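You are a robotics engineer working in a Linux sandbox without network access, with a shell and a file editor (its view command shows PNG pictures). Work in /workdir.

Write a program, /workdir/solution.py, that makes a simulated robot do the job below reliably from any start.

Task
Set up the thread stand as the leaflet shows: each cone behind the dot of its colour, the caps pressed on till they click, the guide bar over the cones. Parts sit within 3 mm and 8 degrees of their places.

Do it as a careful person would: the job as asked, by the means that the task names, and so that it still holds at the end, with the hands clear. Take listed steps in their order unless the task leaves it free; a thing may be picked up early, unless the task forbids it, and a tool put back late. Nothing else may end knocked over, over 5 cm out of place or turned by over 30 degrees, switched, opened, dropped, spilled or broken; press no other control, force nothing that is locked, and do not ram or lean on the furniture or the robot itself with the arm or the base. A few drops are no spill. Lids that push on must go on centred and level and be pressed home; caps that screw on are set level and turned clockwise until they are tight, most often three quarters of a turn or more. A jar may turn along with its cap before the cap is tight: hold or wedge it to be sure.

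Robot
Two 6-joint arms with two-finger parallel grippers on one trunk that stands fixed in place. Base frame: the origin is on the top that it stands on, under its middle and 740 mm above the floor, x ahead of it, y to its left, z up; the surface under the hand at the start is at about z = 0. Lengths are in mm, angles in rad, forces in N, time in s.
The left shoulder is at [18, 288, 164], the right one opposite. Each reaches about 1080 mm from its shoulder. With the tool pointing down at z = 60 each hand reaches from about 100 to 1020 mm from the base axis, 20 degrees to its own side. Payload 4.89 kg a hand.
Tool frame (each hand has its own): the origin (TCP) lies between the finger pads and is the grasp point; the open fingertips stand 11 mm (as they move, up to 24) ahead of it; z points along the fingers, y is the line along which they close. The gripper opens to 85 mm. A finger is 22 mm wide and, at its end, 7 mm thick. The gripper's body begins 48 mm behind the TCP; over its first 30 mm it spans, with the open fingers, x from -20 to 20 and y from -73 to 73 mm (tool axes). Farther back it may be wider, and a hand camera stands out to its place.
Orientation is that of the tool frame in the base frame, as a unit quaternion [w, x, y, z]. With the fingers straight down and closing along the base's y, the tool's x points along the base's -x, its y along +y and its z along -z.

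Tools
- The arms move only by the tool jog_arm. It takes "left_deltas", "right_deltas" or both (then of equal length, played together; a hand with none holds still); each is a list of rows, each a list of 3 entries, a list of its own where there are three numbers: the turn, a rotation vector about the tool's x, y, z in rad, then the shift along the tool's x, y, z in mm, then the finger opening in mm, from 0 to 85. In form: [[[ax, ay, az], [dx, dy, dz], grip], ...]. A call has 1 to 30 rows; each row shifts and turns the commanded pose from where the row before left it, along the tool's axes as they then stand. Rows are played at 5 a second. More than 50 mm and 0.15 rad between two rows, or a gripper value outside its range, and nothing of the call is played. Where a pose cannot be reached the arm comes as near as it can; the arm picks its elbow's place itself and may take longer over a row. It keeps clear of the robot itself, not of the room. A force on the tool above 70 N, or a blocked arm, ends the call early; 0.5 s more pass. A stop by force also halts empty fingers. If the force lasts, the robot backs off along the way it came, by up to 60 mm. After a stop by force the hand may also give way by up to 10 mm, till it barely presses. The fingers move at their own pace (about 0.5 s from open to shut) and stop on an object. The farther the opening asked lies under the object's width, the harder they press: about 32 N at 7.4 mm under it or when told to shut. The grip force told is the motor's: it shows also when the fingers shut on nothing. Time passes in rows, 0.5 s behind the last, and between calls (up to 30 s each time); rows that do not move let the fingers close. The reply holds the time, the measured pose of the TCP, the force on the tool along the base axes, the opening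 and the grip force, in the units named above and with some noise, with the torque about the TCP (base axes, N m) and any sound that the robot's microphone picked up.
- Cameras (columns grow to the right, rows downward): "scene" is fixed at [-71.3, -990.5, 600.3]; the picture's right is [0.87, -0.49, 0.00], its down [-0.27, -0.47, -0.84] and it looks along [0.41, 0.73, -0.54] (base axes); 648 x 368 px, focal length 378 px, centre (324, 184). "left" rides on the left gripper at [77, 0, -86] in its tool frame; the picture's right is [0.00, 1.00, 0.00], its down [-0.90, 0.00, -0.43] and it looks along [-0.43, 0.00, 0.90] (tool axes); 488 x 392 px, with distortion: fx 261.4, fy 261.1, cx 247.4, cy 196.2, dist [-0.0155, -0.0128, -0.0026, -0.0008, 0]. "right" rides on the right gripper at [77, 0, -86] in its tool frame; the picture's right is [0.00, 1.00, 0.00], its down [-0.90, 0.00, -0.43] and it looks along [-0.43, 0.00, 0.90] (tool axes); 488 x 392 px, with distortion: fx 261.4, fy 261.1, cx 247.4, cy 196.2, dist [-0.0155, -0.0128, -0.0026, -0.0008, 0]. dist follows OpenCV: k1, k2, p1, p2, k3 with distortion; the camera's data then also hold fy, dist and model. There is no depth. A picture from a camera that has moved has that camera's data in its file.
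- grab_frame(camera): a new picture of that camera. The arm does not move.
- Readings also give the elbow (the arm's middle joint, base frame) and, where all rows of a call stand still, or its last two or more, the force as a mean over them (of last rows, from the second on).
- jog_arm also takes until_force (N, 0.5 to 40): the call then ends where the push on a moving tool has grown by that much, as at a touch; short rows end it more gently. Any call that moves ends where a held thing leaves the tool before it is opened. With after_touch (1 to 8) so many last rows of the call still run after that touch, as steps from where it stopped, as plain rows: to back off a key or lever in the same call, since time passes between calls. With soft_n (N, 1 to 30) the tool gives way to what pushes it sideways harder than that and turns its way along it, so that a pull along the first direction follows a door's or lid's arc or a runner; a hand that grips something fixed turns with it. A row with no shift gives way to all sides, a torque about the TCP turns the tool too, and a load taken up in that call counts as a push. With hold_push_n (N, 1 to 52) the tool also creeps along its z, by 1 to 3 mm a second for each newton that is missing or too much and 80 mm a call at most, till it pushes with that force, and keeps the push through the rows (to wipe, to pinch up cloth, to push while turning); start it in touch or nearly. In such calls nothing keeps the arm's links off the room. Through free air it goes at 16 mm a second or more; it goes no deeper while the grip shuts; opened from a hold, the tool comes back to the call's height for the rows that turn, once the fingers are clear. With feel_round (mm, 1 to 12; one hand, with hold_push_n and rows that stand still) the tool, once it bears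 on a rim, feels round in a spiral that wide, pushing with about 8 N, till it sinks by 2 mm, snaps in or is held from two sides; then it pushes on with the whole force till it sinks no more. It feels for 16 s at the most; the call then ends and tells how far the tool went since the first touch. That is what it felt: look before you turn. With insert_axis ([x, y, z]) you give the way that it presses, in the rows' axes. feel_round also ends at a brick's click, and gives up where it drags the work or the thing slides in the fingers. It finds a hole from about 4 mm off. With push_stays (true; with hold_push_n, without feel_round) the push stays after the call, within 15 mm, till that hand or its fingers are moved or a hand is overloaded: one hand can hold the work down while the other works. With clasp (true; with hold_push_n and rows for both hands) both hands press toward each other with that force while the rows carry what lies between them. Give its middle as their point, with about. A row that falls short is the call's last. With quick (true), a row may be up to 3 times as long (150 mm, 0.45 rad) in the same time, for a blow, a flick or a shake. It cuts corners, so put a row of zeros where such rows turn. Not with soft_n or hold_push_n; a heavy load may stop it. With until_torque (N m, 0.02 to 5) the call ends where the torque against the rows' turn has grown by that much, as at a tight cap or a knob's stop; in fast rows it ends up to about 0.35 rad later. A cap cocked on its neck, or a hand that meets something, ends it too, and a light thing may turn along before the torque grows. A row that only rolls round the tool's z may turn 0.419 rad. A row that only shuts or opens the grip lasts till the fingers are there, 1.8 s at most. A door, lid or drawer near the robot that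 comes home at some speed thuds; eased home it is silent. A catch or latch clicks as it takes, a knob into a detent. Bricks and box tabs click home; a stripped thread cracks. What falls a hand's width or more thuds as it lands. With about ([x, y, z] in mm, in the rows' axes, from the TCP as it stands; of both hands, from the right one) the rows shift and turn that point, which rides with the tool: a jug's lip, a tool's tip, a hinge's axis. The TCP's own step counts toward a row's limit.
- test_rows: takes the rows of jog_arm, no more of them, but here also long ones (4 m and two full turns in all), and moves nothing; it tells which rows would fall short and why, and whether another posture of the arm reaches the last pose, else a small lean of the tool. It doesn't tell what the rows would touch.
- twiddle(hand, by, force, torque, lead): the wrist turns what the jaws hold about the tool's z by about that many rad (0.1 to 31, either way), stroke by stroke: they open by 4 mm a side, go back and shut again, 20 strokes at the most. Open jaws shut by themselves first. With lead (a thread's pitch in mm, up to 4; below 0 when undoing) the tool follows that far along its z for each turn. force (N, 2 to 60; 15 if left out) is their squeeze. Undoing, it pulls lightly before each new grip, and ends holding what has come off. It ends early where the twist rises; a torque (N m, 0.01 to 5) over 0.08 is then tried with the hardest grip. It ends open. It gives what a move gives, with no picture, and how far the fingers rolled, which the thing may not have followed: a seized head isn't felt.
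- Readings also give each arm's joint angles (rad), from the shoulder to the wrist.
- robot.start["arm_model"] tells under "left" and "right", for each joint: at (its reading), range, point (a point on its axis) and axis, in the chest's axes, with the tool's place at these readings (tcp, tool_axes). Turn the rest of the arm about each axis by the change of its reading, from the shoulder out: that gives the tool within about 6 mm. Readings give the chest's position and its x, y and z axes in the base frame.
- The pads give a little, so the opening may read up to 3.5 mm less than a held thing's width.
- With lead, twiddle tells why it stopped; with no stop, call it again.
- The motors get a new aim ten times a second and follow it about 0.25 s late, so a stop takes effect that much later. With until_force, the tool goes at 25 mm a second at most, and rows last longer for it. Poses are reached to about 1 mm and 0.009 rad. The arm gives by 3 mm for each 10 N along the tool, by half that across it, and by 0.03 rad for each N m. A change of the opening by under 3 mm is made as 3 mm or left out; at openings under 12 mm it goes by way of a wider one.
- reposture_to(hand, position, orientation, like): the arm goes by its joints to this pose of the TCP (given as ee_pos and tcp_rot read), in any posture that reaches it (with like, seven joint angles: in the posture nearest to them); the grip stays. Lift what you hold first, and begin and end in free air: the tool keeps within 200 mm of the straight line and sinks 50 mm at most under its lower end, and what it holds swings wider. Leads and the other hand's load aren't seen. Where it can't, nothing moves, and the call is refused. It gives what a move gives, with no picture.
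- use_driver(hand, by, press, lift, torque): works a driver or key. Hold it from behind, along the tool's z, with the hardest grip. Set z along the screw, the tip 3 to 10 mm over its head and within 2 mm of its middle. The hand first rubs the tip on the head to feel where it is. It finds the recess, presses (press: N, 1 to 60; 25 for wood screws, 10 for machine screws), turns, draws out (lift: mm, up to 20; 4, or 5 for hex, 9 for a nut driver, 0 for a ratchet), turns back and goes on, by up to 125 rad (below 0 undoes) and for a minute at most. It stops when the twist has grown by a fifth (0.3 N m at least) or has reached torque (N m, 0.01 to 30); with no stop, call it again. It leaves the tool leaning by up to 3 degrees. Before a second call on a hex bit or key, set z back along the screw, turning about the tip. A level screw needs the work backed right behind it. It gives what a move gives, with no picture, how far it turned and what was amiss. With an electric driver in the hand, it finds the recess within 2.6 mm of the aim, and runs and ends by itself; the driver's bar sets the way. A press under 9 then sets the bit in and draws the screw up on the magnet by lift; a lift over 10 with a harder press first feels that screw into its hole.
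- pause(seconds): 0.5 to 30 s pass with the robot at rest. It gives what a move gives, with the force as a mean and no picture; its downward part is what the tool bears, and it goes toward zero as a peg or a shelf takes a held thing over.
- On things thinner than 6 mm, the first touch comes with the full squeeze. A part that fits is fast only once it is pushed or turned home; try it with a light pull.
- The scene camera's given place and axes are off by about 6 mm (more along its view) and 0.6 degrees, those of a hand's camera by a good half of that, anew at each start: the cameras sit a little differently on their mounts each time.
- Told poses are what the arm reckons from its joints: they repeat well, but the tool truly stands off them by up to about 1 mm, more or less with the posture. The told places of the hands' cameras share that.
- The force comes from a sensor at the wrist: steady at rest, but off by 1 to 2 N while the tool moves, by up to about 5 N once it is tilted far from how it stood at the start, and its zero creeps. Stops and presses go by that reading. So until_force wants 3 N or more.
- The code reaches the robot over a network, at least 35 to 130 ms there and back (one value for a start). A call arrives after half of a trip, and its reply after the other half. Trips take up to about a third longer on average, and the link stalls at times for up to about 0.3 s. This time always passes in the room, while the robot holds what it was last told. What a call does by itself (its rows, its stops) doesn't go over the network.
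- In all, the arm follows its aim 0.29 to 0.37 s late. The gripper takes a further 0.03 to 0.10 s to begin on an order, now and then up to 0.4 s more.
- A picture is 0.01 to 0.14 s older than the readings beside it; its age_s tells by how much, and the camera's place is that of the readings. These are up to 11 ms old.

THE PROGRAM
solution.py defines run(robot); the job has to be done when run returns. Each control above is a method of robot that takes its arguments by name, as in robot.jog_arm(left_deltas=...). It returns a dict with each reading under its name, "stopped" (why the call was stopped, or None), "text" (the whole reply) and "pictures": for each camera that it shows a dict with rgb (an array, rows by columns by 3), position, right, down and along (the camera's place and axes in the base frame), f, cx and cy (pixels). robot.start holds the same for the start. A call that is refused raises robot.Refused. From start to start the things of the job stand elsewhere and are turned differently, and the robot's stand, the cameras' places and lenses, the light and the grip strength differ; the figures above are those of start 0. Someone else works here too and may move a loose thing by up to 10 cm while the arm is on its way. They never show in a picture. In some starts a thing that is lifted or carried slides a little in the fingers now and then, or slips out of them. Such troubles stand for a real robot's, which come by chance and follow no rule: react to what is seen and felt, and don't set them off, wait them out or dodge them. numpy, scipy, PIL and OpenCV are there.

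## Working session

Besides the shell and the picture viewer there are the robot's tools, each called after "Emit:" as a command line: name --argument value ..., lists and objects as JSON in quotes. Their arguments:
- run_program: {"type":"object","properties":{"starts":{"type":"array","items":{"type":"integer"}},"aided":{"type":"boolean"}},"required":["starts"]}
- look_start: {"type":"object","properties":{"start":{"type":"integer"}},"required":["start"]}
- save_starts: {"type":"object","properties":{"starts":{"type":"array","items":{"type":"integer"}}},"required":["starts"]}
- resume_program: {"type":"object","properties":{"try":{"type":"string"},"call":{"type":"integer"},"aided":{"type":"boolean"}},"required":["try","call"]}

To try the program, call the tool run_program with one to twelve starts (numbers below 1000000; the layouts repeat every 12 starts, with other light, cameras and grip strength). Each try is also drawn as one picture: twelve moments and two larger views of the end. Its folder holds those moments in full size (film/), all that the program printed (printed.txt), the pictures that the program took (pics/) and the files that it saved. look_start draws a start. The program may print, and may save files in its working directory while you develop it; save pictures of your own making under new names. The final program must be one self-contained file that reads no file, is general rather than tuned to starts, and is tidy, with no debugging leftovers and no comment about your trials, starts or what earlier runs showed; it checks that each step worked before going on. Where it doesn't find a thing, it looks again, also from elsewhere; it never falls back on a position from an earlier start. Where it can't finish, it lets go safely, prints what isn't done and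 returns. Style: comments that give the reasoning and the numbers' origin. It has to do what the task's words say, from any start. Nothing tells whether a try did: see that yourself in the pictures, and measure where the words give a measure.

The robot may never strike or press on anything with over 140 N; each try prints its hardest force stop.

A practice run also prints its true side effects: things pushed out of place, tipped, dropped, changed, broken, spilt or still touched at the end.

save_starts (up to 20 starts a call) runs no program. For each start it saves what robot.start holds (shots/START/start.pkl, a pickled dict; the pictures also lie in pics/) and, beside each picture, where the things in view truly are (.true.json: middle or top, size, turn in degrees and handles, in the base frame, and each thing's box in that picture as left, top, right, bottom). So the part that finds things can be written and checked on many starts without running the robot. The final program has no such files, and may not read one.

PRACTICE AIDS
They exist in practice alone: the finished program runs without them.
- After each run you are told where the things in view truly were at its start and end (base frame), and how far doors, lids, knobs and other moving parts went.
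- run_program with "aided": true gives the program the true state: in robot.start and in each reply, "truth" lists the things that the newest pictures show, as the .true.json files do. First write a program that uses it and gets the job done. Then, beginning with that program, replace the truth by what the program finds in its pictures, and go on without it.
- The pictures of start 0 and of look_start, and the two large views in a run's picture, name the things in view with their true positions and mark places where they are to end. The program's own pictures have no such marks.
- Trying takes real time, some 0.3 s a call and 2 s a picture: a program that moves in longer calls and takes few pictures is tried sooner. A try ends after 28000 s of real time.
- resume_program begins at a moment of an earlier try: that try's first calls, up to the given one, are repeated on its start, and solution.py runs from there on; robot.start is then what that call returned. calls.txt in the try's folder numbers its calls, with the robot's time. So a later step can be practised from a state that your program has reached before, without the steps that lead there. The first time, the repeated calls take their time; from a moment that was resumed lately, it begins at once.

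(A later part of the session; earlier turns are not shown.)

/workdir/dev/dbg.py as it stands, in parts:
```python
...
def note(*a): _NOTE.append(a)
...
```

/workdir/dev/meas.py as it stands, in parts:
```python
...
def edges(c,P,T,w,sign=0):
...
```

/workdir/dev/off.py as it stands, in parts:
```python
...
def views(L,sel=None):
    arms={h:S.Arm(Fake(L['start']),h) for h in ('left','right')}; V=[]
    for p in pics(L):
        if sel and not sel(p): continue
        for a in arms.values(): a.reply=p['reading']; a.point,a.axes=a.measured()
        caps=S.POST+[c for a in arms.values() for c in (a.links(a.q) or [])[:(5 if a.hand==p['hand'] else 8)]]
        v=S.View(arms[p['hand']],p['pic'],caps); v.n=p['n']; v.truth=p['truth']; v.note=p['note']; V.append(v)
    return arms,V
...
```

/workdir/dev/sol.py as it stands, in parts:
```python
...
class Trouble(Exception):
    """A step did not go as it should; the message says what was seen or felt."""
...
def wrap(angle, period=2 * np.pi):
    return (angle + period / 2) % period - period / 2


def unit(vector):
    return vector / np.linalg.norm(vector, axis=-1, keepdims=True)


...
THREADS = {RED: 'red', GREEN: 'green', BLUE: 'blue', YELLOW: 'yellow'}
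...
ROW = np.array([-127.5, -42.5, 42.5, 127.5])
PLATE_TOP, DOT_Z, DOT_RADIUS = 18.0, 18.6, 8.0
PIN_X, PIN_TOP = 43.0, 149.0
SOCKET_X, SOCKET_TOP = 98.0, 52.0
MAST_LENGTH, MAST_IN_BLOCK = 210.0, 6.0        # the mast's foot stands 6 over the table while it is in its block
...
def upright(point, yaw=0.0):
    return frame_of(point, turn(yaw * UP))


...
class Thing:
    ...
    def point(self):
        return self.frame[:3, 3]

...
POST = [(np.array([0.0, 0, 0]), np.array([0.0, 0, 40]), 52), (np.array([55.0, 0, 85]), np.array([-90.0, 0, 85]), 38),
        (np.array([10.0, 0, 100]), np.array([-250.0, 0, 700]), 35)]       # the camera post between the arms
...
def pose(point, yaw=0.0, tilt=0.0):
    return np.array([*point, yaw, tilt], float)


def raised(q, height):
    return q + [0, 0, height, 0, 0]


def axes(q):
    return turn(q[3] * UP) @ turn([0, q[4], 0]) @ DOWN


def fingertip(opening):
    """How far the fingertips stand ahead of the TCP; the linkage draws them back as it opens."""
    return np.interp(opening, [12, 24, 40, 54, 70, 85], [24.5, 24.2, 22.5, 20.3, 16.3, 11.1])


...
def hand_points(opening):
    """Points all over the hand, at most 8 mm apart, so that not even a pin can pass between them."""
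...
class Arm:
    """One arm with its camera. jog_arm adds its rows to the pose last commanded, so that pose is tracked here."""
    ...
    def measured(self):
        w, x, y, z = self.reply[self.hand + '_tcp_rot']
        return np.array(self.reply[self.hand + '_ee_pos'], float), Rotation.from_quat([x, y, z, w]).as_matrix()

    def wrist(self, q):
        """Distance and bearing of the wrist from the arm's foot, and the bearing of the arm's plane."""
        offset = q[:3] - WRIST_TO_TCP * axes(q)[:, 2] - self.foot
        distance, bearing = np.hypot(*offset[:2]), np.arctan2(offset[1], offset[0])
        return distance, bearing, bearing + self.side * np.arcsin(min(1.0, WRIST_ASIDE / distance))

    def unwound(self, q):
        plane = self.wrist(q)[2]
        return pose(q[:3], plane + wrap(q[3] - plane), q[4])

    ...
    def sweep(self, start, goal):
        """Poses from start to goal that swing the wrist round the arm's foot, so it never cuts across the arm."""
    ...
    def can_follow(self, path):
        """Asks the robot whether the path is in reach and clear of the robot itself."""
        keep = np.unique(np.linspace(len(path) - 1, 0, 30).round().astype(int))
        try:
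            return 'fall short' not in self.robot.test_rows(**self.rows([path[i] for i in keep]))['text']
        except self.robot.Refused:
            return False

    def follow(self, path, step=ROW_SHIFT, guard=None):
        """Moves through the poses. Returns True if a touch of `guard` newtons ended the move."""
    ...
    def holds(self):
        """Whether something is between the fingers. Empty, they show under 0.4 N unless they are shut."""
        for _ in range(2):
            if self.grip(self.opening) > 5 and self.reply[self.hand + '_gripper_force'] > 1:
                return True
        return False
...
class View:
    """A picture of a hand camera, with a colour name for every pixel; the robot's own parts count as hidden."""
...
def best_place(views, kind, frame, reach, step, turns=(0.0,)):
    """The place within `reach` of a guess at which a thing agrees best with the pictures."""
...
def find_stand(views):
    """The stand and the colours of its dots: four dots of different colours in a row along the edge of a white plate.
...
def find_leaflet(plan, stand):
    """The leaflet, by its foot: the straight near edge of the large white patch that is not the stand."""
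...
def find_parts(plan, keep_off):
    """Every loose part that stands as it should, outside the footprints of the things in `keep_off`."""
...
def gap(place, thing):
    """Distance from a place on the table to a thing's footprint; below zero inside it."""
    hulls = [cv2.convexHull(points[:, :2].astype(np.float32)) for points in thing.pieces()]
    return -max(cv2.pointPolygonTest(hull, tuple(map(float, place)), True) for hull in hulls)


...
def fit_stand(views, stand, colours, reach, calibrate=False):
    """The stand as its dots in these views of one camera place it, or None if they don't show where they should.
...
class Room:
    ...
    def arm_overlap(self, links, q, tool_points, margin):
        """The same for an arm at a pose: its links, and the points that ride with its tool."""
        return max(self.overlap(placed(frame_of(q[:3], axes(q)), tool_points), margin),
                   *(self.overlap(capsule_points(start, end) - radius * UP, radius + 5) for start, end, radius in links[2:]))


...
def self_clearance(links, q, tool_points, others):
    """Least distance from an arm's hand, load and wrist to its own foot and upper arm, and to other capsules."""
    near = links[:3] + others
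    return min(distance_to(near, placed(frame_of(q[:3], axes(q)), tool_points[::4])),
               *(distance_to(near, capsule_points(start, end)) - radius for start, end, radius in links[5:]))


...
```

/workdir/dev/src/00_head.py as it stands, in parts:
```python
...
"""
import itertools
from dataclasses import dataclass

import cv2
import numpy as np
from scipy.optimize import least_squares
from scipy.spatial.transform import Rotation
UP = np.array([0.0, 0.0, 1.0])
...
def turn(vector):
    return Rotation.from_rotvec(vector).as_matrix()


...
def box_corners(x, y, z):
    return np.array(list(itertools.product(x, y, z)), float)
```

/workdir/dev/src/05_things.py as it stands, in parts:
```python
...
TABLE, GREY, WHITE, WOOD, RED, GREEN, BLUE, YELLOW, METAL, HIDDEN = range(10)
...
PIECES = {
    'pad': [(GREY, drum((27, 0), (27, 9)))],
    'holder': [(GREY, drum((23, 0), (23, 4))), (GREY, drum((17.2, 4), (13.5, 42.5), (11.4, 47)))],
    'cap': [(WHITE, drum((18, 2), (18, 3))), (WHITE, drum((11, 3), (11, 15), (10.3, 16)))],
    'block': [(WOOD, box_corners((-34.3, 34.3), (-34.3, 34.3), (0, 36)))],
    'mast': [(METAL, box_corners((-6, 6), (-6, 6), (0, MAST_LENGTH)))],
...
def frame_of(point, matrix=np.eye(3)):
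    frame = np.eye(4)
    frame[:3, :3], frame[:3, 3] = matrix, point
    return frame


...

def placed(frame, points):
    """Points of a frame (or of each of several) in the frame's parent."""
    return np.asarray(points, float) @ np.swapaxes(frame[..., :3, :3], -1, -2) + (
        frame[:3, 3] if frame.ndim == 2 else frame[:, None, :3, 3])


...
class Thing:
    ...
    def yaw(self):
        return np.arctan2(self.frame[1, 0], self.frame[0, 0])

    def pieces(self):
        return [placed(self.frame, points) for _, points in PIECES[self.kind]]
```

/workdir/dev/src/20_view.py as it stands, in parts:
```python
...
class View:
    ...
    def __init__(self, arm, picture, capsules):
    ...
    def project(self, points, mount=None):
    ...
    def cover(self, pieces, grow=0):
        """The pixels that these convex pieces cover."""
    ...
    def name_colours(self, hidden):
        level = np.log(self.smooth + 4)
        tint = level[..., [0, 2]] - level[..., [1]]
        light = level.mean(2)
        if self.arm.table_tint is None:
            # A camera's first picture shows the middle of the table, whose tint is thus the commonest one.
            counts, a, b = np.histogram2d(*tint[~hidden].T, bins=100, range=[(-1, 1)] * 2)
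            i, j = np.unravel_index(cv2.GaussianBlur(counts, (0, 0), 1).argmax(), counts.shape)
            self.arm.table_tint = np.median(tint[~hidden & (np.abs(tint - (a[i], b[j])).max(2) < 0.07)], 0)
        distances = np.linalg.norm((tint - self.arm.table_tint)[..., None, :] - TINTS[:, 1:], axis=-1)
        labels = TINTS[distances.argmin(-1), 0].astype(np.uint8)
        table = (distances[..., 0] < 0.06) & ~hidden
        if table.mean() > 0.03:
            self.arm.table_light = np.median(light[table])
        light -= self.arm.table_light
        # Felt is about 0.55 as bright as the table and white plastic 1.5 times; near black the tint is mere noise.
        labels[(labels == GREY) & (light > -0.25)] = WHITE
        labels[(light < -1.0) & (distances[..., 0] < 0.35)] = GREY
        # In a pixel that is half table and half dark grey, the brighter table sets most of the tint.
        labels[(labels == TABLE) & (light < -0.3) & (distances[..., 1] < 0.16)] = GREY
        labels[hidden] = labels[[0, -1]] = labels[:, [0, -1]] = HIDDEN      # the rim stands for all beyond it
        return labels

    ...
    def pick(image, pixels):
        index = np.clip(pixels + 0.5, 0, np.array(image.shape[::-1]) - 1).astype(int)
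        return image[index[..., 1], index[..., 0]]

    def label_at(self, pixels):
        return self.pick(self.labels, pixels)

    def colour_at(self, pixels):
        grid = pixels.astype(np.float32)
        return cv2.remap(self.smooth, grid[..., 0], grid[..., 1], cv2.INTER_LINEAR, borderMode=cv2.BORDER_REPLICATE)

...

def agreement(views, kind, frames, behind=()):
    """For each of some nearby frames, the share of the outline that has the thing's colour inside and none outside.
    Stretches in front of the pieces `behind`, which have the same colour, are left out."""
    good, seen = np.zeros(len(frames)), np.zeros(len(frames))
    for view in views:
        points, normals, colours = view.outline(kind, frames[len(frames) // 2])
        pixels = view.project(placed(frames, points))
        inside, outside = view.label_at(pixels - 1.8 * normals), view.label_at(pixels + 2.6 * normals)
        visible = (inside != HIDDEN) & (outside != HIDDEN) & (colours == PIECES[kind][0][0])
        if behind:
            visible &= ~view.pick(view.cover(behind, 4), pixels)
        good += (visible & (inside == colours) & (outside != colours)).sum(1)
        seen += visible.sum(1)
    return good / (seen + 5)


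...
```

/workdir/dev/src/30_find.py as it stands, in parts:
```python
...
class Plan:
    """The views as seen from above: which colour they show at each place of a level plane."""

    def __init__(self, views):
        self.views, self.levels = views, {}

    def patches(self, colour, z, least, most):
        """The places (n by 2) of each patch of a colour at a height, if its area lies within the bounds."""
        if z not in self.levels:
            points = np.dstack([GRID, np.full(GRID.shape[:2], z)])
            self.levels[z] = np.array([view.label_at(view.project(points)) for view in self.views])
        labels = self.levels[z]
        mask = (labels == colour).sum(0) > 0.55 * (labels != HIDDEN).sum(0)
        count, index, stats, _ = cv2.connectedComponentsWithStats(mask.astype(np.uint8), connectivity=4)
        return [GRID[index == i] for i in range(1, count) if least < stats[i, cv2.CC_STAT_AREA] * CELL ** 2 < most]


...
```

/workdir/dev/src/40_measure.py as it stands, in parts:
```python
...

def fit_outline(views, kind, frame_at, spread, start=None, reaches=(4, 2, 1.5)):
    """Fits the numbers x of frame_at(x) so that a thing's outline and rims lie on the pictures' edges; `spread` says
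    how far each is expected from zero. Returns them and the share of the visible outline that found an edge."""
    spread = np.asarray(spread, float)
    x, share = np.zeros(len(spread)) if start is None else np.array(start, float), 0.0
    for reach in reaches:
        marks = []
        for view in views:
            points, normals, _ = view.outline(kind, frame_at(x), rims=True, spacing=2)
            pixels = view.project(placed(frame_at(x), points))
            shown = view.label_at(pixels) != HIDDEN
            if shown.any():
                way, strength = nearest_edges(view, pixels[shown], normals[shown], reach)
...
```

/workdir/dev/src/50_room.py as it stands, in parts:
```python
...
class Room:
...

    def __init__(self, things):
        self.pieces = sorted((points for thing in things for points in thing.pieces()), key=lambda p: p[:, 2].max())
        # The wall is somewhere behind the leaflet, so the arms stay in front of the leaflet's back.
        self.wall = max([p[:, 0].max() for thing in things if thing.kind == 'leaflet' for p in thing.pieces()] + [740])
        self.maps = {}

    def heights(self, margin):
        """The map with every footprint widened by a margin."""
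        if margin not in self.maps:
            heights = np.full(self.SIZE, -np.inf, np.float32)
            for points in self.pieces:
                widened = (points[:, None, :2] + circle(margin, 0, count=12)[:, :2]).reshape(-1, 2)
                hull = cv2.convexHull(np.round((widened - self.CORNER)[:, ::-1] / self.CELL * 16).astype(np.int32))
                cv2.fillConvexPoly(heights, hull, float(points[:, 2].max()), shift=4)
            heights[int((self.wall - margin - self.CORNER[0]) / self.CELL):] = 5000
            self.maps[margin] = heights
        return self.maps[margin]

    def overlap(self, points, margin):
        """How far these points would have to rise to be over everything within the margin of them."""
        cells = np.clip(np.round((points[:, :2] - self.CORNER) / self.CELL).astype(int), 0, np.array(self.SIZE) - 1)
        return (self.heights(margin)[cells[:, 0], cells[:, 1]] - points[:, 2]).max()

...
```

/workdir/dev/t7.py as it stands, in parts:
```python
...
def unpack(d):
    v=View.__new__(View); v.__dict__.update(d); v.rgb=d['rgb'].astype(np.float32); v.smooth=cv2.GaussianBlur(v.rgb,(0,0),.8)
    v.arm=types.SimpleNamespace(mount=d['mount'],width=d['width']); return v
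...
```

View /workdir/dev/a.png

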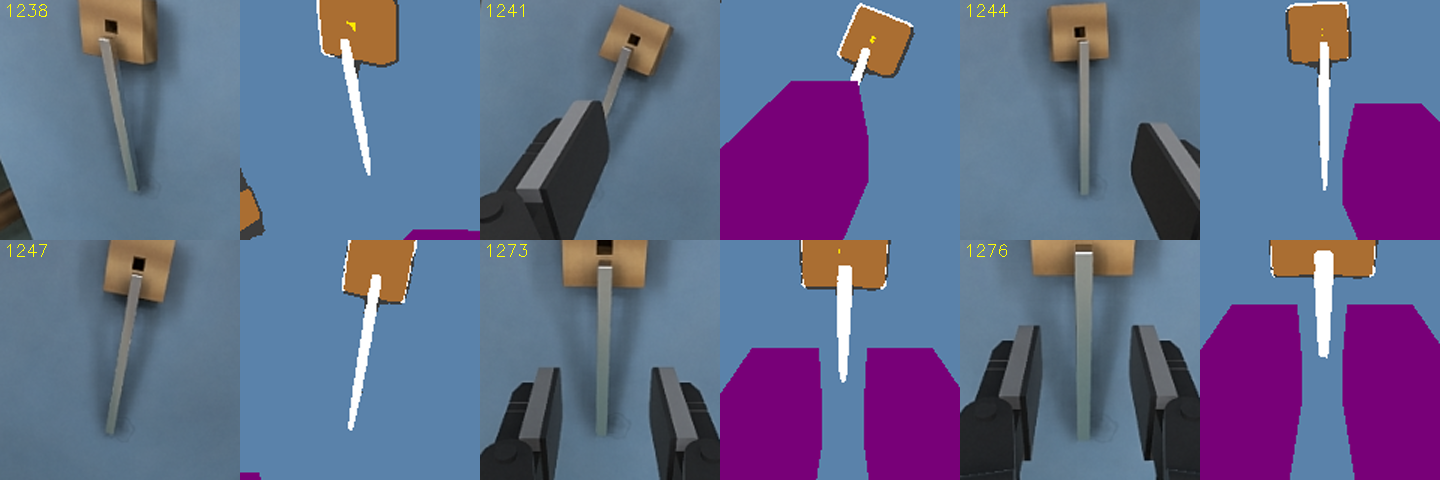

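```bash
cd /workdir; cp -r dev/src dev/src_v1; python3 - <<'E'
import re
def sub(f,a,b,n=1):
    p='dev/src/'+f; s=open(p).read(); assert s.count(a)>=1,(f,a); open(p,'w').write(s.replace(a,b,n))
sub('00_head.py','from scipy.optimize import least_squares','from scipy.optimize import differential_evolution, least_squares')
sub('00_head.py','import itertools\n','import itertools\nfrom collections import Counter\n')
sub('05_things.py','''def placed(frame, points):''','''def pitched(point, yaw, pitch):
    """A frame whose y axis is level: any way in which a round part, or the mast on a face, can lie."""
    return frame_of(point, turn(yaw * UP) @ turn((0, pitch, 0)))


def placed(frame, points):''')
sub('05_things.py','''        return np.arctan2(self.frame[1, 0], self.frame[0, 0])

    def pieces(self):
        return [placed(self.frame, points) for _, points in PIECES[self.kind]]
''','''        return np.arctan2(-self.frame[0, 1], self.frame[1, 1])

    @property
    def pitch(self):
        return np.arctan2(-self.frame[2, 0], self.frame[2, 2])

    @property
    def stands(self):
        return abs(self.pitch) < 0.15

    def pieces(self):
        return [placed(self.frame, points) for _, points in PIECES[self.kind]]

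    def skin(self):
        """Points on its corners and along its edges."""
        return np.vstack([np.linspace(piece, np.roll(piece, k, 0), 200 // len(piece) + 1).reshape(-1, 3)
                          for piece in self.pieces() for k in (1, 2, 4)])
''')
# views
sub('20_view.py','''        labels[hidden] = labels''','''        # Bare metal mirrors the room, and may differ from the table by no more than a shade.
        labels[(labels == TABLE) & (distances[..., 0] > 0.08)] = METAL
        labels[hidden] = labels''')
sub('20_view.py','''def agreement(views''','''def shows(labels, colour):
    return np.isin(labels, (METAL, GREY, WHITE)) if colour == METAL else labels == colour


def agreement(views''')
sub('20_view.py','''    good, seen = np.zeros(len(frames)), np.zeros(len(frames))
''','''    good, seen = np.zeros(len(frames)), np.zeros(len(frames))
    colour = PIECES[kind][0][0]
''')
sub('20_view.py','(colours == PIECES[kind][0][0])','(colours == colour)')
sub('20_view.py','(visible & (inside == colours) & (outside != colours))','(visible & shows(inside, colour) & ~shows(outside, colour))')
sub('30_find.py','''    def __init__(self, views):
        self.views, self.levels = views, {}
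''','''    def __init__(self, views, known=()):
        """What the pieces `known` cover in a view is left out of it."""
        self.views, self.levels = views, {}
        self.labels = [np.where(view.cover(known, 3), HIDDEN, view.labels) for view in views]
''')
sub('30_find.py','''np.array([view.label_at(view.project(points)) for view in self.views])''','''np.array([view.pick(labels, view.project(points))
                                       for view, labels in zip(self.views, self.labels)])''')
sub('30_find.py','mask = (labels == colour).sum(0)','mask = shows(labels, colour).sum(0)')
sub('50_room.py','''    def __init__(self, things):
        self.pieces = sorted((points for thing in things for points in thing.pieces()), key=lambda p: p[:, 2].max())
''','''    def __init__(self, things, above=-np.inf, below=np.inf):
        """Only what has its top between two heights counts; that goes for the table too."""
        pieces = [points for thing in things for points in thing.pieces() if above < points[:, 2].max() < below]
        self.pieces = sorted(pieces, key=lambda points: points[:, 2].max())
        self.table = 0.0 if above < 0 else -np.inf
''')
sub('50_room.py','np.full(self.SIZE, -np.inf, np.float32)','np.full(self.SIZE, self.table, np.float32)')
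E
cat > dev/src/55_fallen.py <<'E'
# ---------------------------------------------------------------------------------------------------------------
# Parts that have fallen, and may lie in any way.
# ---------------------------------------------------------------------------------------------------------------

def masking(things, kind):
    """The pieces of known things that may hide a part, or that it can't be told from by its colour."""
    own = PIECES[kind][0][0]
    return [points for thing in things for (colour, _), points in zip(PIECES[thing.kind], thing.pieces())
            if own in (colour, METAL) or points[:, 2].max() > 40]


def stray_patches(views, kind, things):
    """Places, on the table or at the plate's height, where a part's colour shows and no known thing accounts for it."""
    plan = Plan(views, masking(things, kind))
    patches = [patch for z in (6.0, 24.0) for patch in plan.patches(PIECES[kind][0][0], z, 250, 12000)]
    places = []
    for patch in sorted(patches, key=len, reverse=True):
        if all(np.linalg.norm(patch.mean(0) - place) > 50 for place in places):
            places.append(patch.mean(0))
    return places


def find_fallen(views, kind, place, things):
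    """A part near a place, however it lies. It is set on the table and the low things there in the way in which it
    covers most of its colour, and least else, in these views."""
    colour, behind = PIECES[kind][0][0], masking(things, kind)
    pieces = [points for own, points in PIECES[kind] if own == colour]
    skin = Thing(kind, np.eye(4)).skin()
    middle = (skin.min(0) + skin.max(0)) / 2
    ground = Room(things, below=40)
    worths = [np.where(view.cover(behind, 2) | (view.labels == HIDDEN), 0, 2.0 * shows(view.labels, colour) - 1)
              for view in views]

    def resting(x):
        frame = pitched((*x[:2], 0), *x[2:]) @ frame_of(-middle)
        return frame_of(ground.overlap(placed(frame, skin), 0) * UP) @ frame

    def worth(x):
        frame = resting(x)
        return sum(gain[view.cover([placed(frame, points) for points in pieces])].sum()
                   for view, gain in zip(views, worths))

    def best_of(pitches):
        bounds = [(x - 45, x + 45) for x in place] + [(-np.pi, np.pi), pitches]
        return differential_evolution(lambda x: -worth(x), bounds, popsize=12, maxiter=40, tol=0.003, polish=False, seed=0)

    # A pad or a mast is the same either way up. Standing is likelier than any other one pose, so it wins a near tie.
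    pitches = {'pad': (0, np.pi / 2), 'mast': (0, np.pi / 2), 'bar': (-np.pi, np.pi)}.get(kind, (0, np.pi))
    standing, lying = best_of((0, 0)), best_of(pitches)
    rough = Thing(kind, resting(standing.x if standing.fun < 0.96 * lying.fun else lying.x))
    thing = refined(views, rough, (2, 2, 0.7, 0.05, 0 if rough.stands else 0.05))
    return Thing(kind, thing.frame, agreement(views, kind, thing.frame[None], behind)[0])


E
cat >> dev/src/40_measure.py <<'E'
def refined(views, thing, spread, reaches=(4, 2, 1.5)):
    """A thing moved onto the pictures' edges. `spread` is for x, y, z, yaw and pitch; zero keeps one as it is."""
    free = np.diag(np.ones(5))[np.array(spread) > 0]

    def frame_at(x):
        x = x @ free
        return pitched(thing.point + x[:3], thing.yaw + x[3], thing.pitch + x[4])

    x, share = fit_outline(views, thing.kind, frame_at, free @ spread, reaches)
    return Thing(thing.kind, frame_at(x), share)


def hole_is_empty(view, frame):
    """Whether a square hole, at this frame, shows dark. Empty, it is a third as bright as its rim; the mast is not."""
    grid = box_corners((-3, 0, 3), (-3, 0, 3), (0,))
    hole, rim = (view.colour_at(view.project(placed(frame, points))[None]).mean(-1)
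                 for points in (grid, box_corners((-9.5, 9.5), (-9.5, 9.5), (0,))))
    note('hole', 'mast', np.percentile(hole, 30) / np.median(rim))
    return np.percentile(hole, 30) < 0.5 * np.median(rim)


E
python3 - <<'E'
p='/workdir/dev/src/40_measure.py'; s=open(p).read()
s=s.replace("def fit_outline(views, kind, frame_at, spread, start=None, reaches=(4, 2, 1.5)):","def fit_outline(views, kind, frame_at, spread, reaches=(4, 2, 1.5)):")
s=s.replace("x, share = np.zeros(len(spread)) if start is None else np.array(start, float), 0.0","x, share = np.zeros(len(spread)), 0.0")
open(p,'w').write(s)
E
dev/build.sh; cat > dev/t9.py <<'E'
from t7 import *
S.note=lambda *a: R.append(a[2]); 
for what,run,n,d,kind,f in D:
    if what=='mast':
        v=unpack(d); R=[]; inblock=f[2,3]<10
        S.hole_is_empty(v,f@frame_of((0,0,30 if inblock else 34))); print(run[-2:],n,'B' if inblock else 'S','%.2f'%R[0],end=' | ')
E
cd dev; python3 t9.py; tail -5 src/30_find.py src/50_room.py | cat -A | cut -c1-60
```

```text
37 504 B 0.83 | 37 507 B 0.85 | 37 524 S 0.87 | 40 561 B 0.88 | 40 564 B 0.88 | 40 581 S 0.97 | 41 614 B 0.86 | 41 617 B 0.87 | 41 634 S 0.90 | 42 1138 B 0.86 | 42 1141 B 0.87 | 42 1268 S 0.24 | 42 1273 B 0.12 | 42 1276 B 0.10 | 42 1316 S 0.23 | 42 1321 B 0.11 | 42 1324 B 0.09 | 42 1364 S 0.24 | 42 1369 B 0.12 | 42 1372 B 0.10 | 42 1412 S 0.22 | 42 1417 B 0.10 | 42 1420 B 0.10 | 42 1460 S 0.23 | 42 1465 B 0.12 | 42 1468 B 0.10 | 43 594 B 0.89 | 43 597 B 0.87 | 43 620 S 0.87 | 44 567 B 0.87 | 44 570 B 0.83 | 44 587 S 0.88 | 45 719 B 0.84 | 45 722 B 0.87 | 45 739 S 0.83 | 46 971 B 0.86 | 46 974 B 0.85 | 46 991 S 0.95 | 47 550 B 0.87 | 47 553 B 0.87 | 47 570 S 0.87 | tail: option used in invalid context -- 5
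```

```bash
cd /workdir; cat > dev/src/60_job.py <<'E'
# ---------------------------------------------------------------------------------------------------------------
# The job.
# ---------------------------------------------------------------------------------------------------------------

@dataclass(frozen=True)
class Grip:
    opening: float                     # before the grip: some 5 mm free on each side, more where the part may lean
    width: float                       # of the part where it is held
    height: float                      # of that place on the part's axis
    depth: float = 0.0                 # how far the fingertips go down past it
    squeeze: float = 0.0               # the opening asked for; 0 gives the full 32 N


GRIPS = {
    # Felt squashes, and its hole with it: at 46 of 54 mm the pad is held with 3 N; from 42 mm on it binds on the pin.
    'pad': Grip(64, 46.4, 4.5, 2.7, squeeze=46), 'holder': Grip(41, 29, 31), 'cap': Grip(33, 22, 5.2),
    'mast': Grip(30, 12, 160), 'bar': Grip(38, 24, 5.5), **dict.fromkeys(THREADS.values(), Grip(58, 44.5, 73)),
}
# A fallen part is taken at its centre of mass, so that it doesn't swing, and a cap by its brim.
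FALLEN_GRIPS = {
    'pad': Grip(68, 46.4, 4.5, 2, squeeze=46), 'holder': Grip(58, 32, 24, 9), 'cap': Grip(48, 35, 2.5, 6),
    'mast': Grip(28, 12, 105, 3.5), 'bar': Grip(40, 24, 13, 6), **dict.fromkeys(THREADS.values(), Grip(70, 49, 55, 10)),
}
# Heights of a part's underside where it meets what it goes on or into, and where it is home.
ENTRY = {**dict.fromkeys(GRIPS, PIN_TOP), 'mast': SOCKET_TOP, 'bar': PLATE_TOP + MAST_LENGTH}
SEAT = {'pad': PLATE_TOP, 'holder': PLATE_TOP + 9, **dict.fromkeys(THREADS.values(), PLATE_TOP + 13), 'cap': 137,
        'mast': PLATE_TOP, 'bar': PLATE_TOP + MAST_LENGTH - 20}

# Poses of the left hand (mirrored for the right) that show the table from the arms' feet to the leaflet. They are
# high enough to need no knowledge of what stands there.
SURVEY = [(340, 40, 420, 0, 0.3), (430, 190, 420, 0, 0), (400, 330, 420, -0.2, 0.5), (400, 590, 420, 0.25, 0.4),
          (450, 470, 420, 0, 0.05)]
PARK = (420, 520, 430, 0, 0)
# Poses in the stand's frame whose heights, turns and leans tell a camera's shift from its turn.
CALIBRATION = [(20, -30, 290, 0.9, 0), (20, 30, 290, -0.9, 0), (40, 0, 300, 0, 0.5), (43, -40, 190, 0, 0),
               (43, 40, 190, 0, 0.4)]
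ALL_ROUND = [(0, -0.25), (1.4, -0.25), (0, 0.8), (-1.4, -0.25)]        # yaw and tilt for looks from four sides
IN_VIEW = (-15, 0, 200)                # a point of the tool frame that the camera sees well over the fingers
TILTS = (-0.8, 1.1)                    # with the fingertips on the table, camera and plug box then clear it by 10 mm
# The chamfers catch a part within about 1.5 mm, so places 2 mm apart leave no gap; depth (x) is the least sure.
PECKS = [(0, 0), (0, 0), (2, 0), (-2, 0), (1, 1.8), (-1, -1.8), (1, -1.8), (-1, 1.8), (4, 0), (-4, 0)]
TOUCH = 4.0                            # the force reading is off by up to 2 N while the tool moves
SLIDE = 25.0                           # allowed for a part that slides down in the fingers
HOVER = 70.0
TRIES = 10


class Job:
    def __init__(self, robot):
        self.robot = robot
        self.arms = [Arm(robot, hand) for hand in ('left', 'right')]
        self.active = None             # the arm at work; the other is parked
        self.stand = self.colours = self.leaflet = None
        self.loose = []
        self.fitted = {}               # by kind and place; in the stand's frame
        self.views, self.surveys = [], 0       # of the last survey, and how many there have been
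        self.table_places = []         # where the parts stood at first: between them there is surely table
        self.last_held = np.zeros(3)   # where a part last left the fingers
        self.stood_mast = None         # the mast, if it was stood on the table

    # --- Moving ------------------------------------------------------------------------------------------------

    def things(self):
        on_stand = [Thing(thing.kind, self.stand.frame @ thing.frame) for thing in self.fitted.values()]
        return [thing for thing in (self.stand, self.leaflet) if thing] + on_stand + self.loose

    def other(self, arm):
        return self.arms[1 - self.arms.index(arm)]

    @staticmethod
    def parked(arm):
        return np.array(PARK) * [1, arm.side, 1, 1, 1]

    @staticmethod
    def tool_points(arm):
        return np.vstack([hand_points(arm.hold.opening), arm.load.skin()]) if arm.load else hand_points(arm.opening)

    def is_free(self, arm, q, points, margin=0):
        """Whether a pose is in reach, with the wrist over the table and hand and load clear of the robot. The robot
        keeps its links apart by itself, but it doesn't know what the hand holds."""
        links, other = arm.links(q), self.other(arm)
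        return links is not None and all(min(start[2], end[2]) > radius + 15 for start, end, radius in links[2:]) \
            and self_clearance(links, q, points, POST + other.links(self.parked(other))) > margin

    def route(self, arm, goal, then=()):
        """Straight up, across at a height that clears everything, and straight down to the goal.
        None if the arm can't go that way and on through the poses `then`."""
        room, points = Room(self.things()), self.tool_points(arm)
        start, goal = arm.q, arm.unwound(goal)
        flat = arm.sweep(raised(start, -start[2]), raised(goal, -goal[2]))
        least = max(room.overlap(placed(frame_of(q[:3], axes(q)), points), 15) for q in flat)
        least += SLIDE + 10 if arm.load else 20
        low, high = sorted((start[2], goal[2]))
        levels = [max(least, z) for z in (high, low, 150)] + [least + extra for extra in (50, 100, 200)]
        for level in dict.fromkeys(levels):
            path = [raised(q, level) for q in flat]
            if all(self.is_free(arm, q, points) for q in path[1:]) \
                    and all(room.arm_overlap(arm.links(q), q, points, 15) < -19 for q in path[1:]) \
                    and arm.can_follow(path + [goal, *then]):
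                return path + [goal]
        return None

    def go_to_first(self, options, height=0.0):
        """Goes to a height over the first pose of these (arm, pose) that has a clear way, and returns that pair."""
        for arm, q in itertools.islice(options, 60):
            self.use(arm)
            path = self.route(arm, raised(q, height), then=[q])
            if path:
                arm.follow(path)
                return arm, q
        return None, None

    def travel(self, arm, goal):
        if self.go_to_first([(arm, goal)])[0] is None:
            raise Trouble(f'no clear way for the {arm.hand} arm to {goal[:3].round()}')

    def use(self, arm):
        if self.active not in (None, arm):
            self.travel(self.active, self.parked(self.active))
        self.active = arm

    @staticmethod
    def lower(arm, depth, step=5, guard=TOUCH):
        """Straight down. Returns True if it touched something."""
        return arm.follow([raised(arm.q, -depth)], step, guard)

    # --- Looking -----------------------------------------------------------------------------------------------

    def look(self, arm):
        picture = self.robot.grab_frame(camera=arm.hand)['pictures'][arm.hand]
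        other = self.other(arm)
        return View(arm, picture, POST + (arm.links(arm.q) or [])[:5] + (other.links(other.q) or []))

    def survey(self):
        """Looks at the whole table. Later surveys are made from a little elsewhere each time."""
        angle = 2.4 * self.surveys
        shift = np.array([35 * np.cos(angle), 35 * np.sin(angle), 0, 0.15 * np.sin(angle), 0]) * (self.surveys > 1)
        self.views, self.surveys = [], self.surveys + 1
        for arm in sorted(self.arms, key=lambda arm: arm is not self.active):
            for q in np.array(SURVEY) * [1, arm.side, 1, arm.side, 1]:
                if self.go_to_first([(arm, q + shift), (arm, q)])[0]:
                    if arm.opening < 85:
                        arm.grip(85)
                    self.views.append(self.look(arm))

    def find_things(self):
        plan = Plan(self.views)
        self.leaflet = find_leaflet(plan, self.stand) or self.leaflet
        self.loose = find_parts(plan, [thing for thing in (self.stand, self.leaflet) if thing])
        # The thin, mirroring mast shows badly from afar, so it is taken to stand where it should till a close look.
        if self.missing()['mast']:
            blocks = [thing for thing in self.loose if thing.kind == 'block']
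            self.loose += [self.stood_mast] if self.stood_mast else [
                Thing('mast', block.frame @ frame_of(MAST_IN_BLOCK * UP)) for block in blocks[:1]]

    def missing(self):
        return Counter(kind for kind, _ in self.steps()) - Counter(thing.kind for thing in self.things())

    def get_ready(self):
        """Lifts the hands clear, finds everything and calibrates both cameras."""
        for arm in self.arms:
            arm.follow([raised(arm.q, PARK[2] - arm.q[2])])
        for arm in self.arms:
            arm.follow(arm.sweep(arm.q, self.parked(arm)))
        self.survey()
        stand, self.colours = find_stand(self.views)
        if stand is None:
            raise Trouble('the stand is not to be seen')
        own = {arm: [view for view in self.views if view.arm is arm] for arm in self.arms}
        for arm in self.arms:
            self.stand = fit_stand(own[arm], stand, self.colours, 25, True) or stand
        self.find_things()
        for arm in self.arms[::-1]:
            for q in CALIBRATION:
                if self.go_to_first([(arm, pose(placed(self.stand.frame, q[:3]), self.stand.yaw + q[3], q[4]))])[0]:
                    own[arm].append(self.look(arm))
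            stand = fit_stand(own[arm], self.stand, self.colours, 25, True)
            if stand is None:
                raise Trouble('the dots do not agree between the pictures')
            self.stand = stand
        self.find_things()
        self.table_places = [thing.point for thing in self.loose]
        self.find_missing()

    def look_again(self):
        """Finds everything anew. A part that shows at a new place may have fallen, and counts as missing for now."""
        before = [thing for thing in self.loose if thing.stands]
        self.survey()
        stand = fit_stand(self.views, self.stand, self.colours, 10) or find_stand(self.views)[0]
        if stand is None:
            raise Trouble('the stand is not to be seen')
        self.stand = stand
        self.find_things()
        self.loose = [thing for thing in self.loose if thing.kind in ('block', 'mast') or any(
            old.kind == thing.kind and np.linalg.norm(old.point - thing.point) < 6 for old in before)]

    def find_missing(self):
        """Looks from all round at the places where a missing part may be, the nearest to where one fell first."""
        for kind in self.missing():
            places = stray_patches(self.views, kind, self.things())
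            places.sort(key=lambda place: np.linalg.norm(place - self.last_held[:2]))
            note('strays', kind, np.array(places))
            for place in places[:4] + [self.last_held[:2]] * bool(self.last_held.any()):
                views = []
                for yaw, tilt in ALL_ROUND if self.missing()[kind] else []:
                    q = pose((*place, 15), yaw, tilt)
                    q[:3] -= axes(q) @ IN_VIEW
                    q[2] += max(0, 25 + Room(self.things()).overlap(placed(frame_of(q[:3], axes(q)), hand_points(85)), 15))
                    arms = sorted(self.arms, key=lambda arm: np.linalg.norm(arm.foot - q[:3]))
                    arm, _ = self.go_to_first([(arm, q) for arm in arms if self.is_free(arm, q, hand_points(85))])
                    views += [self.look(arm)] if arm else []
                if len(views) > 1:
                    thing = find_fallen(views, kind, place, self.things())
                    note('fallen', kind, thing.frame, thing.pitch, thing.match)
                    self.loose += [thing] * int(thing.match > 0.4)

    def see_stand(self, view):
        stand = fit_stand([view], self.stand, self.colours, 10)
        if stand is None:
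            raise Trouble('the dots are not where they were')
        self.stand = stand

    def locate(self, view, thing):
        """A loose thing's place from close by."""
        if thing.kind == 'mast' and thing.stands and thing is not self.stood_mast:
            block = self.locate(view, Thing('block', upright(thing.point * [1, 1, 0], thing.yaw)))
            if hole_is_empty(view, block.frame @ frame_of(BLOCK_TOP * UP)):
                raise Trouble('the mast is not in its block')
            return self.leaning_mast(view, block.frame @ frame_of(MAST_IN_BLOCK * UP))
        if thing.kind == 'mast':
            return refined([view], thing, (2, 2, 0, 0.02, 0), reaches=(8, 4, 2, 1.5))
        is_round = thing.stands and thing.kind not in ('bar', 'block')
        rough = best_place([view], thing.kind, thing.frame, 8, 1, [0] if is_round else np.radians(np.arange(-6, 7, 2)))
        note('locate', thing.kind, rough.frame, rough.match)
        if rough.match < (0.42 if thing.stands else 0.3):
            raise Trouble(f'the {thing.kind} is not where it was')
        return refined([view], rough, (2, 2, 0.4, 0 if is_round else 0.03, 0))

    @staticmethod
    def leaning_mast(view, frame):
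        """The mast stands loose in a hole and may lean by 0.03 either way."""
        def frame_at(x):
            return frame @ frame_of((0, 0, 0), turn((x[0], x[1], 0)))

        return Thing('mast', frame_at(fit_outline([view], 'mast', frame_at, (0.02, 0.02), reaches=(8, 4, 2, 1.5))[0]))

    def seen_in_place(self, kind, place):
        """Looks at a place on the stand. Returns the part, in the stand's frame, if it sits there."""
        back, height = {'holder': (100, 220), 'mast': (0, 275), 'bar': (40, 300)}.get(kind, (50, 220))
        q = pose(placed(self.stand.frame, (place[0] - back, place[1], height)), self.stand.yaw)
        arm, _ = self.go_to_first([(self.active, q), (self.other(self.active), q)])
        if arm is None:
            raise Trouble('no clear way to look at the stand')
        view = self.look(arm)
        self.see_stand(view)
        frame = self.stand.frame @ frame_of((*place, SEAT[kind]))
        if kind == 'mast':
            there = not hole_is_empty(view, self.stand.frame @ frame_of((*place, SOCKET_TOP)))
            frame = self.leaning_mast(view, frame).frame
        else:
            if kind == 'bar':          # its weight draws the loose mast forward by 4.5 mm, and it sags by 0.07
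                frame = self.stand.frame @ pitched((SOCKET_X - 4.5, 0, SEAT[kind]), 0, -0.07)
            # A cap may still lack its press, and a holder doesn't show against its pad.
            frames = np.array([frame_of(rise * UP) @ frame for rise in ((0, 2, 4, 6) if kind == 'cap' else (0,))])
            behind = [p for thing in self.things() if thing.kind == 'pad' and kind == 'holder' for p in thing.pieces()]
            match = agreement([view], kind, frames, behind).max()
            note('check', kind, frame, match)
            there = match > 0.28
        return Thing(kind, np.linalg.inv(self.stand.frame) @ frame) if there else None

    # --- Taking and setting down -------------------------------------------------------------------------------

    @staticmethod
    def grip_pose(thing, grip, yaw, tilt):
        """The pose at which the fingers take a thing. A leaning finger takes it near its lowest corner."""
        aside = 7.7 * np.clip(tilt / 0.6, -1, 1)
        spot = placed(thing.frame, grip.height * UP) + ((11 - abs(aside)) * np.sin(abs(tilt)) - grip.depth) * UP
        return pose(spot - axes(pose(spot, yaw, tilt)) @ (-aside, 0, fingertip(grip.width)), yaw, tilt)

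    @staticmethod
    def grip_angles(thing):
        """Each yaw and tilt with which a thing can be taken, and how little it is liked."""
        if thing.stands:
            count = {'bar': 1, 'mast': 4}.get(thing.kind, 24)
            return [(thing.yaw + 2 * np.pi * i / count, tilt, 8 * tilt) for i in range(count) for tilt in (0, 0.3, 0.55, 0.75)]
        # The hand leans toward the top of a fallen part, so that it can lean the other way to stand it up.
        return [(yaw, tilt, abs(tilt) + 30 * abs(tilt - pitch - np.clip(tilt - pitch, *TILTS)))
                for yaw, pitch in ((thing.yaw, thing.pitch), (thing.yaw + np.pi, -thing.pitch))
                for tilt in np.linspace(*TILTS, 20)]

    def grip_options(self, thing, grip, mouth):
        """Arms and poses to take a thing with, the most upright, roomy and little turned first."""
        underside = thing.skin()[:, 2].min()
        room = Room([other for other in self.things() if other is not thing], above=underside + 2)
        points = np.vstack([hand_points(grip.opening), hand_points(grip.width)[::3]])
        options = []
        for arm, (yaw, tilt, dislike) in itertools.product(self.arms, self.grip_angles(thing)):
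            q = arm.unwound(self.grip_pose(thing, grip, yaw, tilt))
            roll = abs(q[3] - arm.wrist(q)[2])
            fitting = pose(mouth + q[:3] - thing.point + 80 * UP, self.stand.yaw, tilt) if thing.stands else q
            if roll > (2.8 if thing.stands else np.pi) or not all(self.is_free(arm, at, points, 8) for at in (q, fitting)):
                continue
            tightness = next((cost for margin, cost in ((9, 0), (5, 1.5), (2, 7)) if
                              room.arm_overlap(arm.links(q), q, points, margin) < -3), None)
            if tightness is not None:
                reach = np.linalg.norm(q[:3] - arm.foot) + np.linalg.norm(mouth - arm.foot)
                cost = dislike + tightness + 0.4 * roll + 0.3 * abs(q[3]) + reach / 250 + 0.5 * (arm is not self.active)
                options.append((cost, arm, q))
        return [option[1:] for option in sorted(options, key=lambda option: option[0])]

    def take(self, kind, mouth):
        """Takes the part of a kind that is nearest to where it goes, of those that the hand can get at. Fallen ones
        come first, as they are in the way. Returns the arm and the part as it was found."""
        parts = [thing for thing in self.loose if thing.kind == kind]
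        for thing in sorted(parts, key=lambda thing: (thing.stands, np.linalg.norm(thing.point - mouth))):
            grip = (GRIPS if thing.stands else FALLEN_GRIPS)[kind]
            options = self.grip_options(thing, grip, mouth)
            for arm, _ in options:
                arm.opening = grip.opening
            arm, q = self.go_to_first(options, HOVER)
            if arm:
                self.close_on(arm, thing, grip, q)
                return arm, thing
        raise Trouble(f'no grip on the {kind} clears its neighbours' if parts else f'no {kind} is to be seen')

    def close_on(self, arm, thing, grip, q):
        """Goes down round a thing, grips it and lifts it. It may have been moved, so it is looked at on the way."""
        seen = self.locate(self.look(arm), thing)
        q = self.grip_pose(seen, grip, q[3] + wrap(seen.yaw - thing.yaw), q[4])
        arm.follow([raised(q, HOVER - 15)])
        if arm.follow([q], 5, TOUCH) and arm.q[2] > q[2] + 2:
            raise Trouble(f'the hand touched something {arm.q[2] - q[2]:.0f} mm short of the {thing.kind}')
        if np.linalg.norm(self.locate(self.look(arm), thing).point - seen.point) > (3 if thing.stands else 6):
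            raise Trouble(f'the {thing.kind} is not between the fingers')
        width = arm.grip(grip.squeeze)
        if not arm.holds() or abs(width - grip.width) > 4:
            arm.grip(grip.opening)
            raise Trouble(f'the fingers shut to {width} mm on the {thing.kind}')
        # The jaws bring the part to their middle, and square ones in line with them.
        held = np.linalg.inv(frame_of(*arm.measured())) @ seen.frame
        rise = unit(held[:3, 2] * [1, 0, 1])
        arm.load = Thing(thing.kind, frame_of(held[:3, 3] * [1, 0, 1], np.c_[np.cross([0, 1, 0], rise), [0, 1, 0], rise]))
        arm.hold = grip
        self.loose.remove(thing)
        arm.follow([raised(arm.q, 40)], 10)

    def let_go(self, arm):
        """Opens the fingers no wider than they came in."""
        arm.grip(arm.hold.opening)
        self.last_held, arm.load = self.load_point(arm), None

    def free_places(self, arm, tilt):
        """Poses at which the held part touches the table well clear of everything, the best first."""
        room, points, things = Room(self.things(), above=0), self.tool_points(arm), self.things()
        places = [(a + b) / 2 for a, b in itertools.combinations_with_replacement(self.table_places, 2)]
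        enough = 60 + np.ptp(Thing(arm.load.kind, np.eye(4)).skin()[:, :2]) / 2 + 150 * (arm.load.kind == 'mast')
        gaps = [min(enough, *(gap(place[:2], thing) for thing in things)) for place in places]
        for i in np.argsort([np.linalg.norm(place - arm.point) - 8 * free for place, free in zip(places, gaps)]):
            for yaw in np.pi / 4 * np.array([0, 1, -1, 2, -2, 3, -3]):
                frame = axes(pose(places[i], yaw, tilt))
                q = pose([*(places[i] - frame @ arm.load.skin().mean(0))[:2], -(points @ frame[2]).min()], yaw, tilt)
                if self.is_free(arm, q, points, 25) and room.arm_overlap(arm.links(q), q, points, 25) < -10:
                    yield arm, q

    def set_down(self, arm):
        """Stands the held part on a free place of the table. If the hand can't lean that far, the part is laid down as
        it lay, to be taken better from there; but one that lay on its head is turned as far as can be."""
        kind, needed = arm.load.kind, self.pose_for_load(arm, arm.point, 0)[4]
        tilt = np.clip(needed, *TILTS)
        stands = abs(tilt - needed) < (0.01 if kind == 'mast' else 0.35)
        if not stands and abs(wrap(needed - arm.q[4])) < 2.3:
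            tilt = arm.q[4]
        if self.go_to_first(self.free_places(arm, tilt), SLIDE + 10)[0] is None:
            raise Trouble(f'no free place for the {kind}')
        self.lower(arm, SLIDE + 2, step=3) or self.lower(arm, 16, step=1.5)
        self.let_go(arm)
        if kind == 'mast' and stands:
            self.stood_mast = Thing(kind, upright(self.last_held * [1, 1, 0], arm.q[3]))
            self.loose.append(self.stood_mast)
        arm.follow([raised(arm.q, 150)], 20)

    def free_hand(self):
        arm = self.active
        if arm.load:
            (self.set_down if arm.holds() else self.let_go)(arm)

    # --- Fitting -----------------------------------------------------------------------------------------------

    @staticmethod
    def pose_for_load(arm, point, yaw):
        """The pose at which the held part stands upright with its underside at a point."""
        rise = arm.load.frame[:3, 2]
        q = pose(point, yaw, np.arctan2(rise[0], -rise[2]))
        return pose(point - axes(q) @ arm.load.point, yaw, q[4])

    @staticmethod
    def load_point(arm):
        return placed(frame_of(*arm.measured()), arm.load.point)

    def bring(self, arm, point):
        """Moves the held part's underside to a point close by, reckoned from where the arm truly rests."""
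        return arm.follow([arm.q + [*(point - self.load_point(arm)), 0, 0]], 10, 2 * TOUCH)

    def measure_load(self, arm):
        """Finds, in one picture, the stand's place and how the part sits in the fingers."""
        view, load = self.look(arm), arm.load
        self.see_stand(view)
        pivot = np.array([0, 0, fingertip(arm.hold.width) - 5])
        squash = np.diag([1, arm.width / 54 if load.kind == 'pad' else 1, 1, 1])

        def held_at(x):
            return frame_of(pivot + x[:3], turn((0, x[3], 0))) @ frame_of(-pivot) @ load.frame

        x, share = fit_outline([view], load.kind, lambda x: view.tool @ held_at(x) @ squash, (1, 0.5, 0.5, 0.01))
        note('load', load.kind, view.tool @ held_at(x) @ squash, x, share)
        if share < 0.3:
            raise Trouble(f'the {load.kind} does not sit in the fingers as it did')
        arm.load = Thing(load.kind, held_at(x))

    def enter(self, arm, place):
        """Lowers the held part 7 mm past the mouth of its place. If it lands on the rim, it is lifted, measured anew
        and tried beside there."""
        gripped, kind = arm.load, arm.load.kind

        def over(height, aside=(0, 0)):
            return placed(self.stand.frame, (*np.add(place, aside), ENTRY[kind] + height))

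        self.travel(arm, self.pose_for_load(arm, over(SLIDE + 5), self.stand.yaw))
        for aside in PECKS:
            self.measure_load(arm)
            arm.follow([self.pose_for_load(arm, over(SLIDE, aside), self.stand.yaw)])
            if not (self.bring(arm, over(12, aside)) or self.bring(arm, over(4, aside)) or self.lower(arm, 11, step=1.5)):
                # No touch is no proof: a lightly held pad tips out of the way, and the stand may have been moved.
                self.measure_load(arm)
                if np.linalg.norm(self.load_point(arm) - over(-7)) < 4:
                    return
            note('peck', kind, aside, self.load_point(arm) - over(0))
            if self.load_point(arm)[2] > over(3)[2]:
                # An early touch tells how far the part has slid; the picture took that for a shift sideways.
                tool = frame_of(*arm.measured())
                held = tool @ gripped.frame
                held[2, 3] = over(0)[2]
                arm.load = Thing(kind, np.linalg.inv(tool) @ held)
            arm.follow([raised(arm.q, over(SLIDE)[2] - self.load_point(arm)[2])], 10)
        raise Trouble(f'the {kind} does not go in')

    def press_cap(self, arm):
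        """Presses with 20 N, and with 32 N if no click is heard: push fits take up to 30 N."""
        clicks = arm.clicks
        for force in (20, 32):
            if arm.clicks == clicks:
                self.lower(arm, 20, step=1.5, guard=force)
        return arm.clicks > clicks

    def put_on(self, arm, place):
        """Brings the held part to its place on the stand (x, y in the stand's frame) and lets go of it there."""
        kind, clicks = arm.load.kind, arm.clicks
        self.enter(arm, place)

        def to_seat():
            return self.load_point(arm)[2] - self.stand.point[2] - SEAT[kind]

        if kind in ('pad', 'holder'):
            # The pin's top comes up to the palm before a pad or a holder is down; these slide the last of the way.
            hand = placed(frame_of(arm.q[:3], axes(arm.q)), hand_points(arm.hold.opening))
            self.lower(arm, min(-Room([self.stand]).overlap(hand, 3) - 5, to_seat() - 3), guard=8)
        elif kind == 'cap':
            if not (arm.clicks > clicks or self.press_cap(arm) or abs(to_seat()) < 2):
                raise Trouble('the cap does not click')
            note('seat', kind, to_seat(), arm.clicks - clicks)
        else:
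            if not self.lower(arm, to_seat() - 6, guard=8) or to_seat() > SLIDE:
                self.lower(arm, 16, step=1.5, guard=6)
            note('seat', kind, to_seat(), 0)
            if not -3 < to_seat() < SLIDE:
                raise Trouble(f'the {kind} stops {to_seat():.0f} mm over its seat')
        self.let_go(arm)

    def press_dropped_cap(self, place):
        """A cap that has slipped onto its pin is pressed home with the shut fingertips."""
        arm, top = self.active, placed(self.stand.frame, (*place, SEAT['cap'] + CAP_HEIGHT + fingertip(0)))
        arm.grip(0)
        self.travel(arm, pose(top + 12 * UP, self.stand.yaw))
        self.press_cap(arm)
        short = arm.point[2] - top[2]
        arm.follow([raised(arm.q, 30)])
        arm.grip(GRIPS['cap'].opening)
        note('pressed', 'cap', short)
        if short > 3:
            raise Trouble(f'the cap stops {short:.0f} mm over its seat')

    def check(self, kind, place):
        """Books a part as fitted if it shows in its place. The arms keep clear of that place in any case."""
        self.fitted[kind, place] = Thing(kind, frame_of((*place, SEAT[kind])))
        try:
            seen = self.seen_in_place(kind, place)
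        finally:
            del self.fitted[kind, place]
        if seen:
            self.fitted[kind, place] = seen
        return bool(seen)

    def fit(self, kind, place):
        for attempt in range(TRIES):
            try:
                if attempt:
                    self.fitted.pop((kind, place), None)
                    self.free_hand()
                    self.look_again()
                    there = self.check(kind, place)
                    self.find_missing()
                    if there and kind == 'cap':
                        self.press_dropped_cap(place)
                    if there:
                        return
                arm, thing = self.take(kind, placed(self.stand.frame, (*place, ENTRY[kind])))
                if not thing.stands:
                    raise Trouble(f'the {kind} had fallen and is stood up first')
                self.put_on(arm, place)
                if self.check(kind, place):
                    return
                raise Trouble(f'the {kind} does not show in its place')
            except Trouble as trouble:
                print(trouble)
                note('trouble', kind, str(trouble))
        raise Trouble(f'the {kind} could not be fitted')

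    def steps(self):
        pins = [(PIN_X, y) for y in ROW]
        return ([('pad', pin) for pin in pins] + [('holder', pin) for pin in pins]
                + [(THREADS[colour], pin) for colour, pin in zip(self.colours, pins)] + [('cap', pin) for pin in pins]
                + [('mast', (SOCKET_X, 0)), ('bar', (SOCKET_X, 0))])

    def run(self):
        try:
            self.get_ready()
            for kind, place in self.steps():
                if kind == 'bar':
                    place = tuple(placed(self.fitted['mast', place].frame, MAST_LENGTH * UP)[:2])
                self.fit(kind, place)
            self.travel(self.active, self.parked(self.active))
            print('done')
        except Trouble as trouble:
            print('not done:', trouble)


def run(robot):
    Job(robot).run()
E
```

```text
(no output)
```

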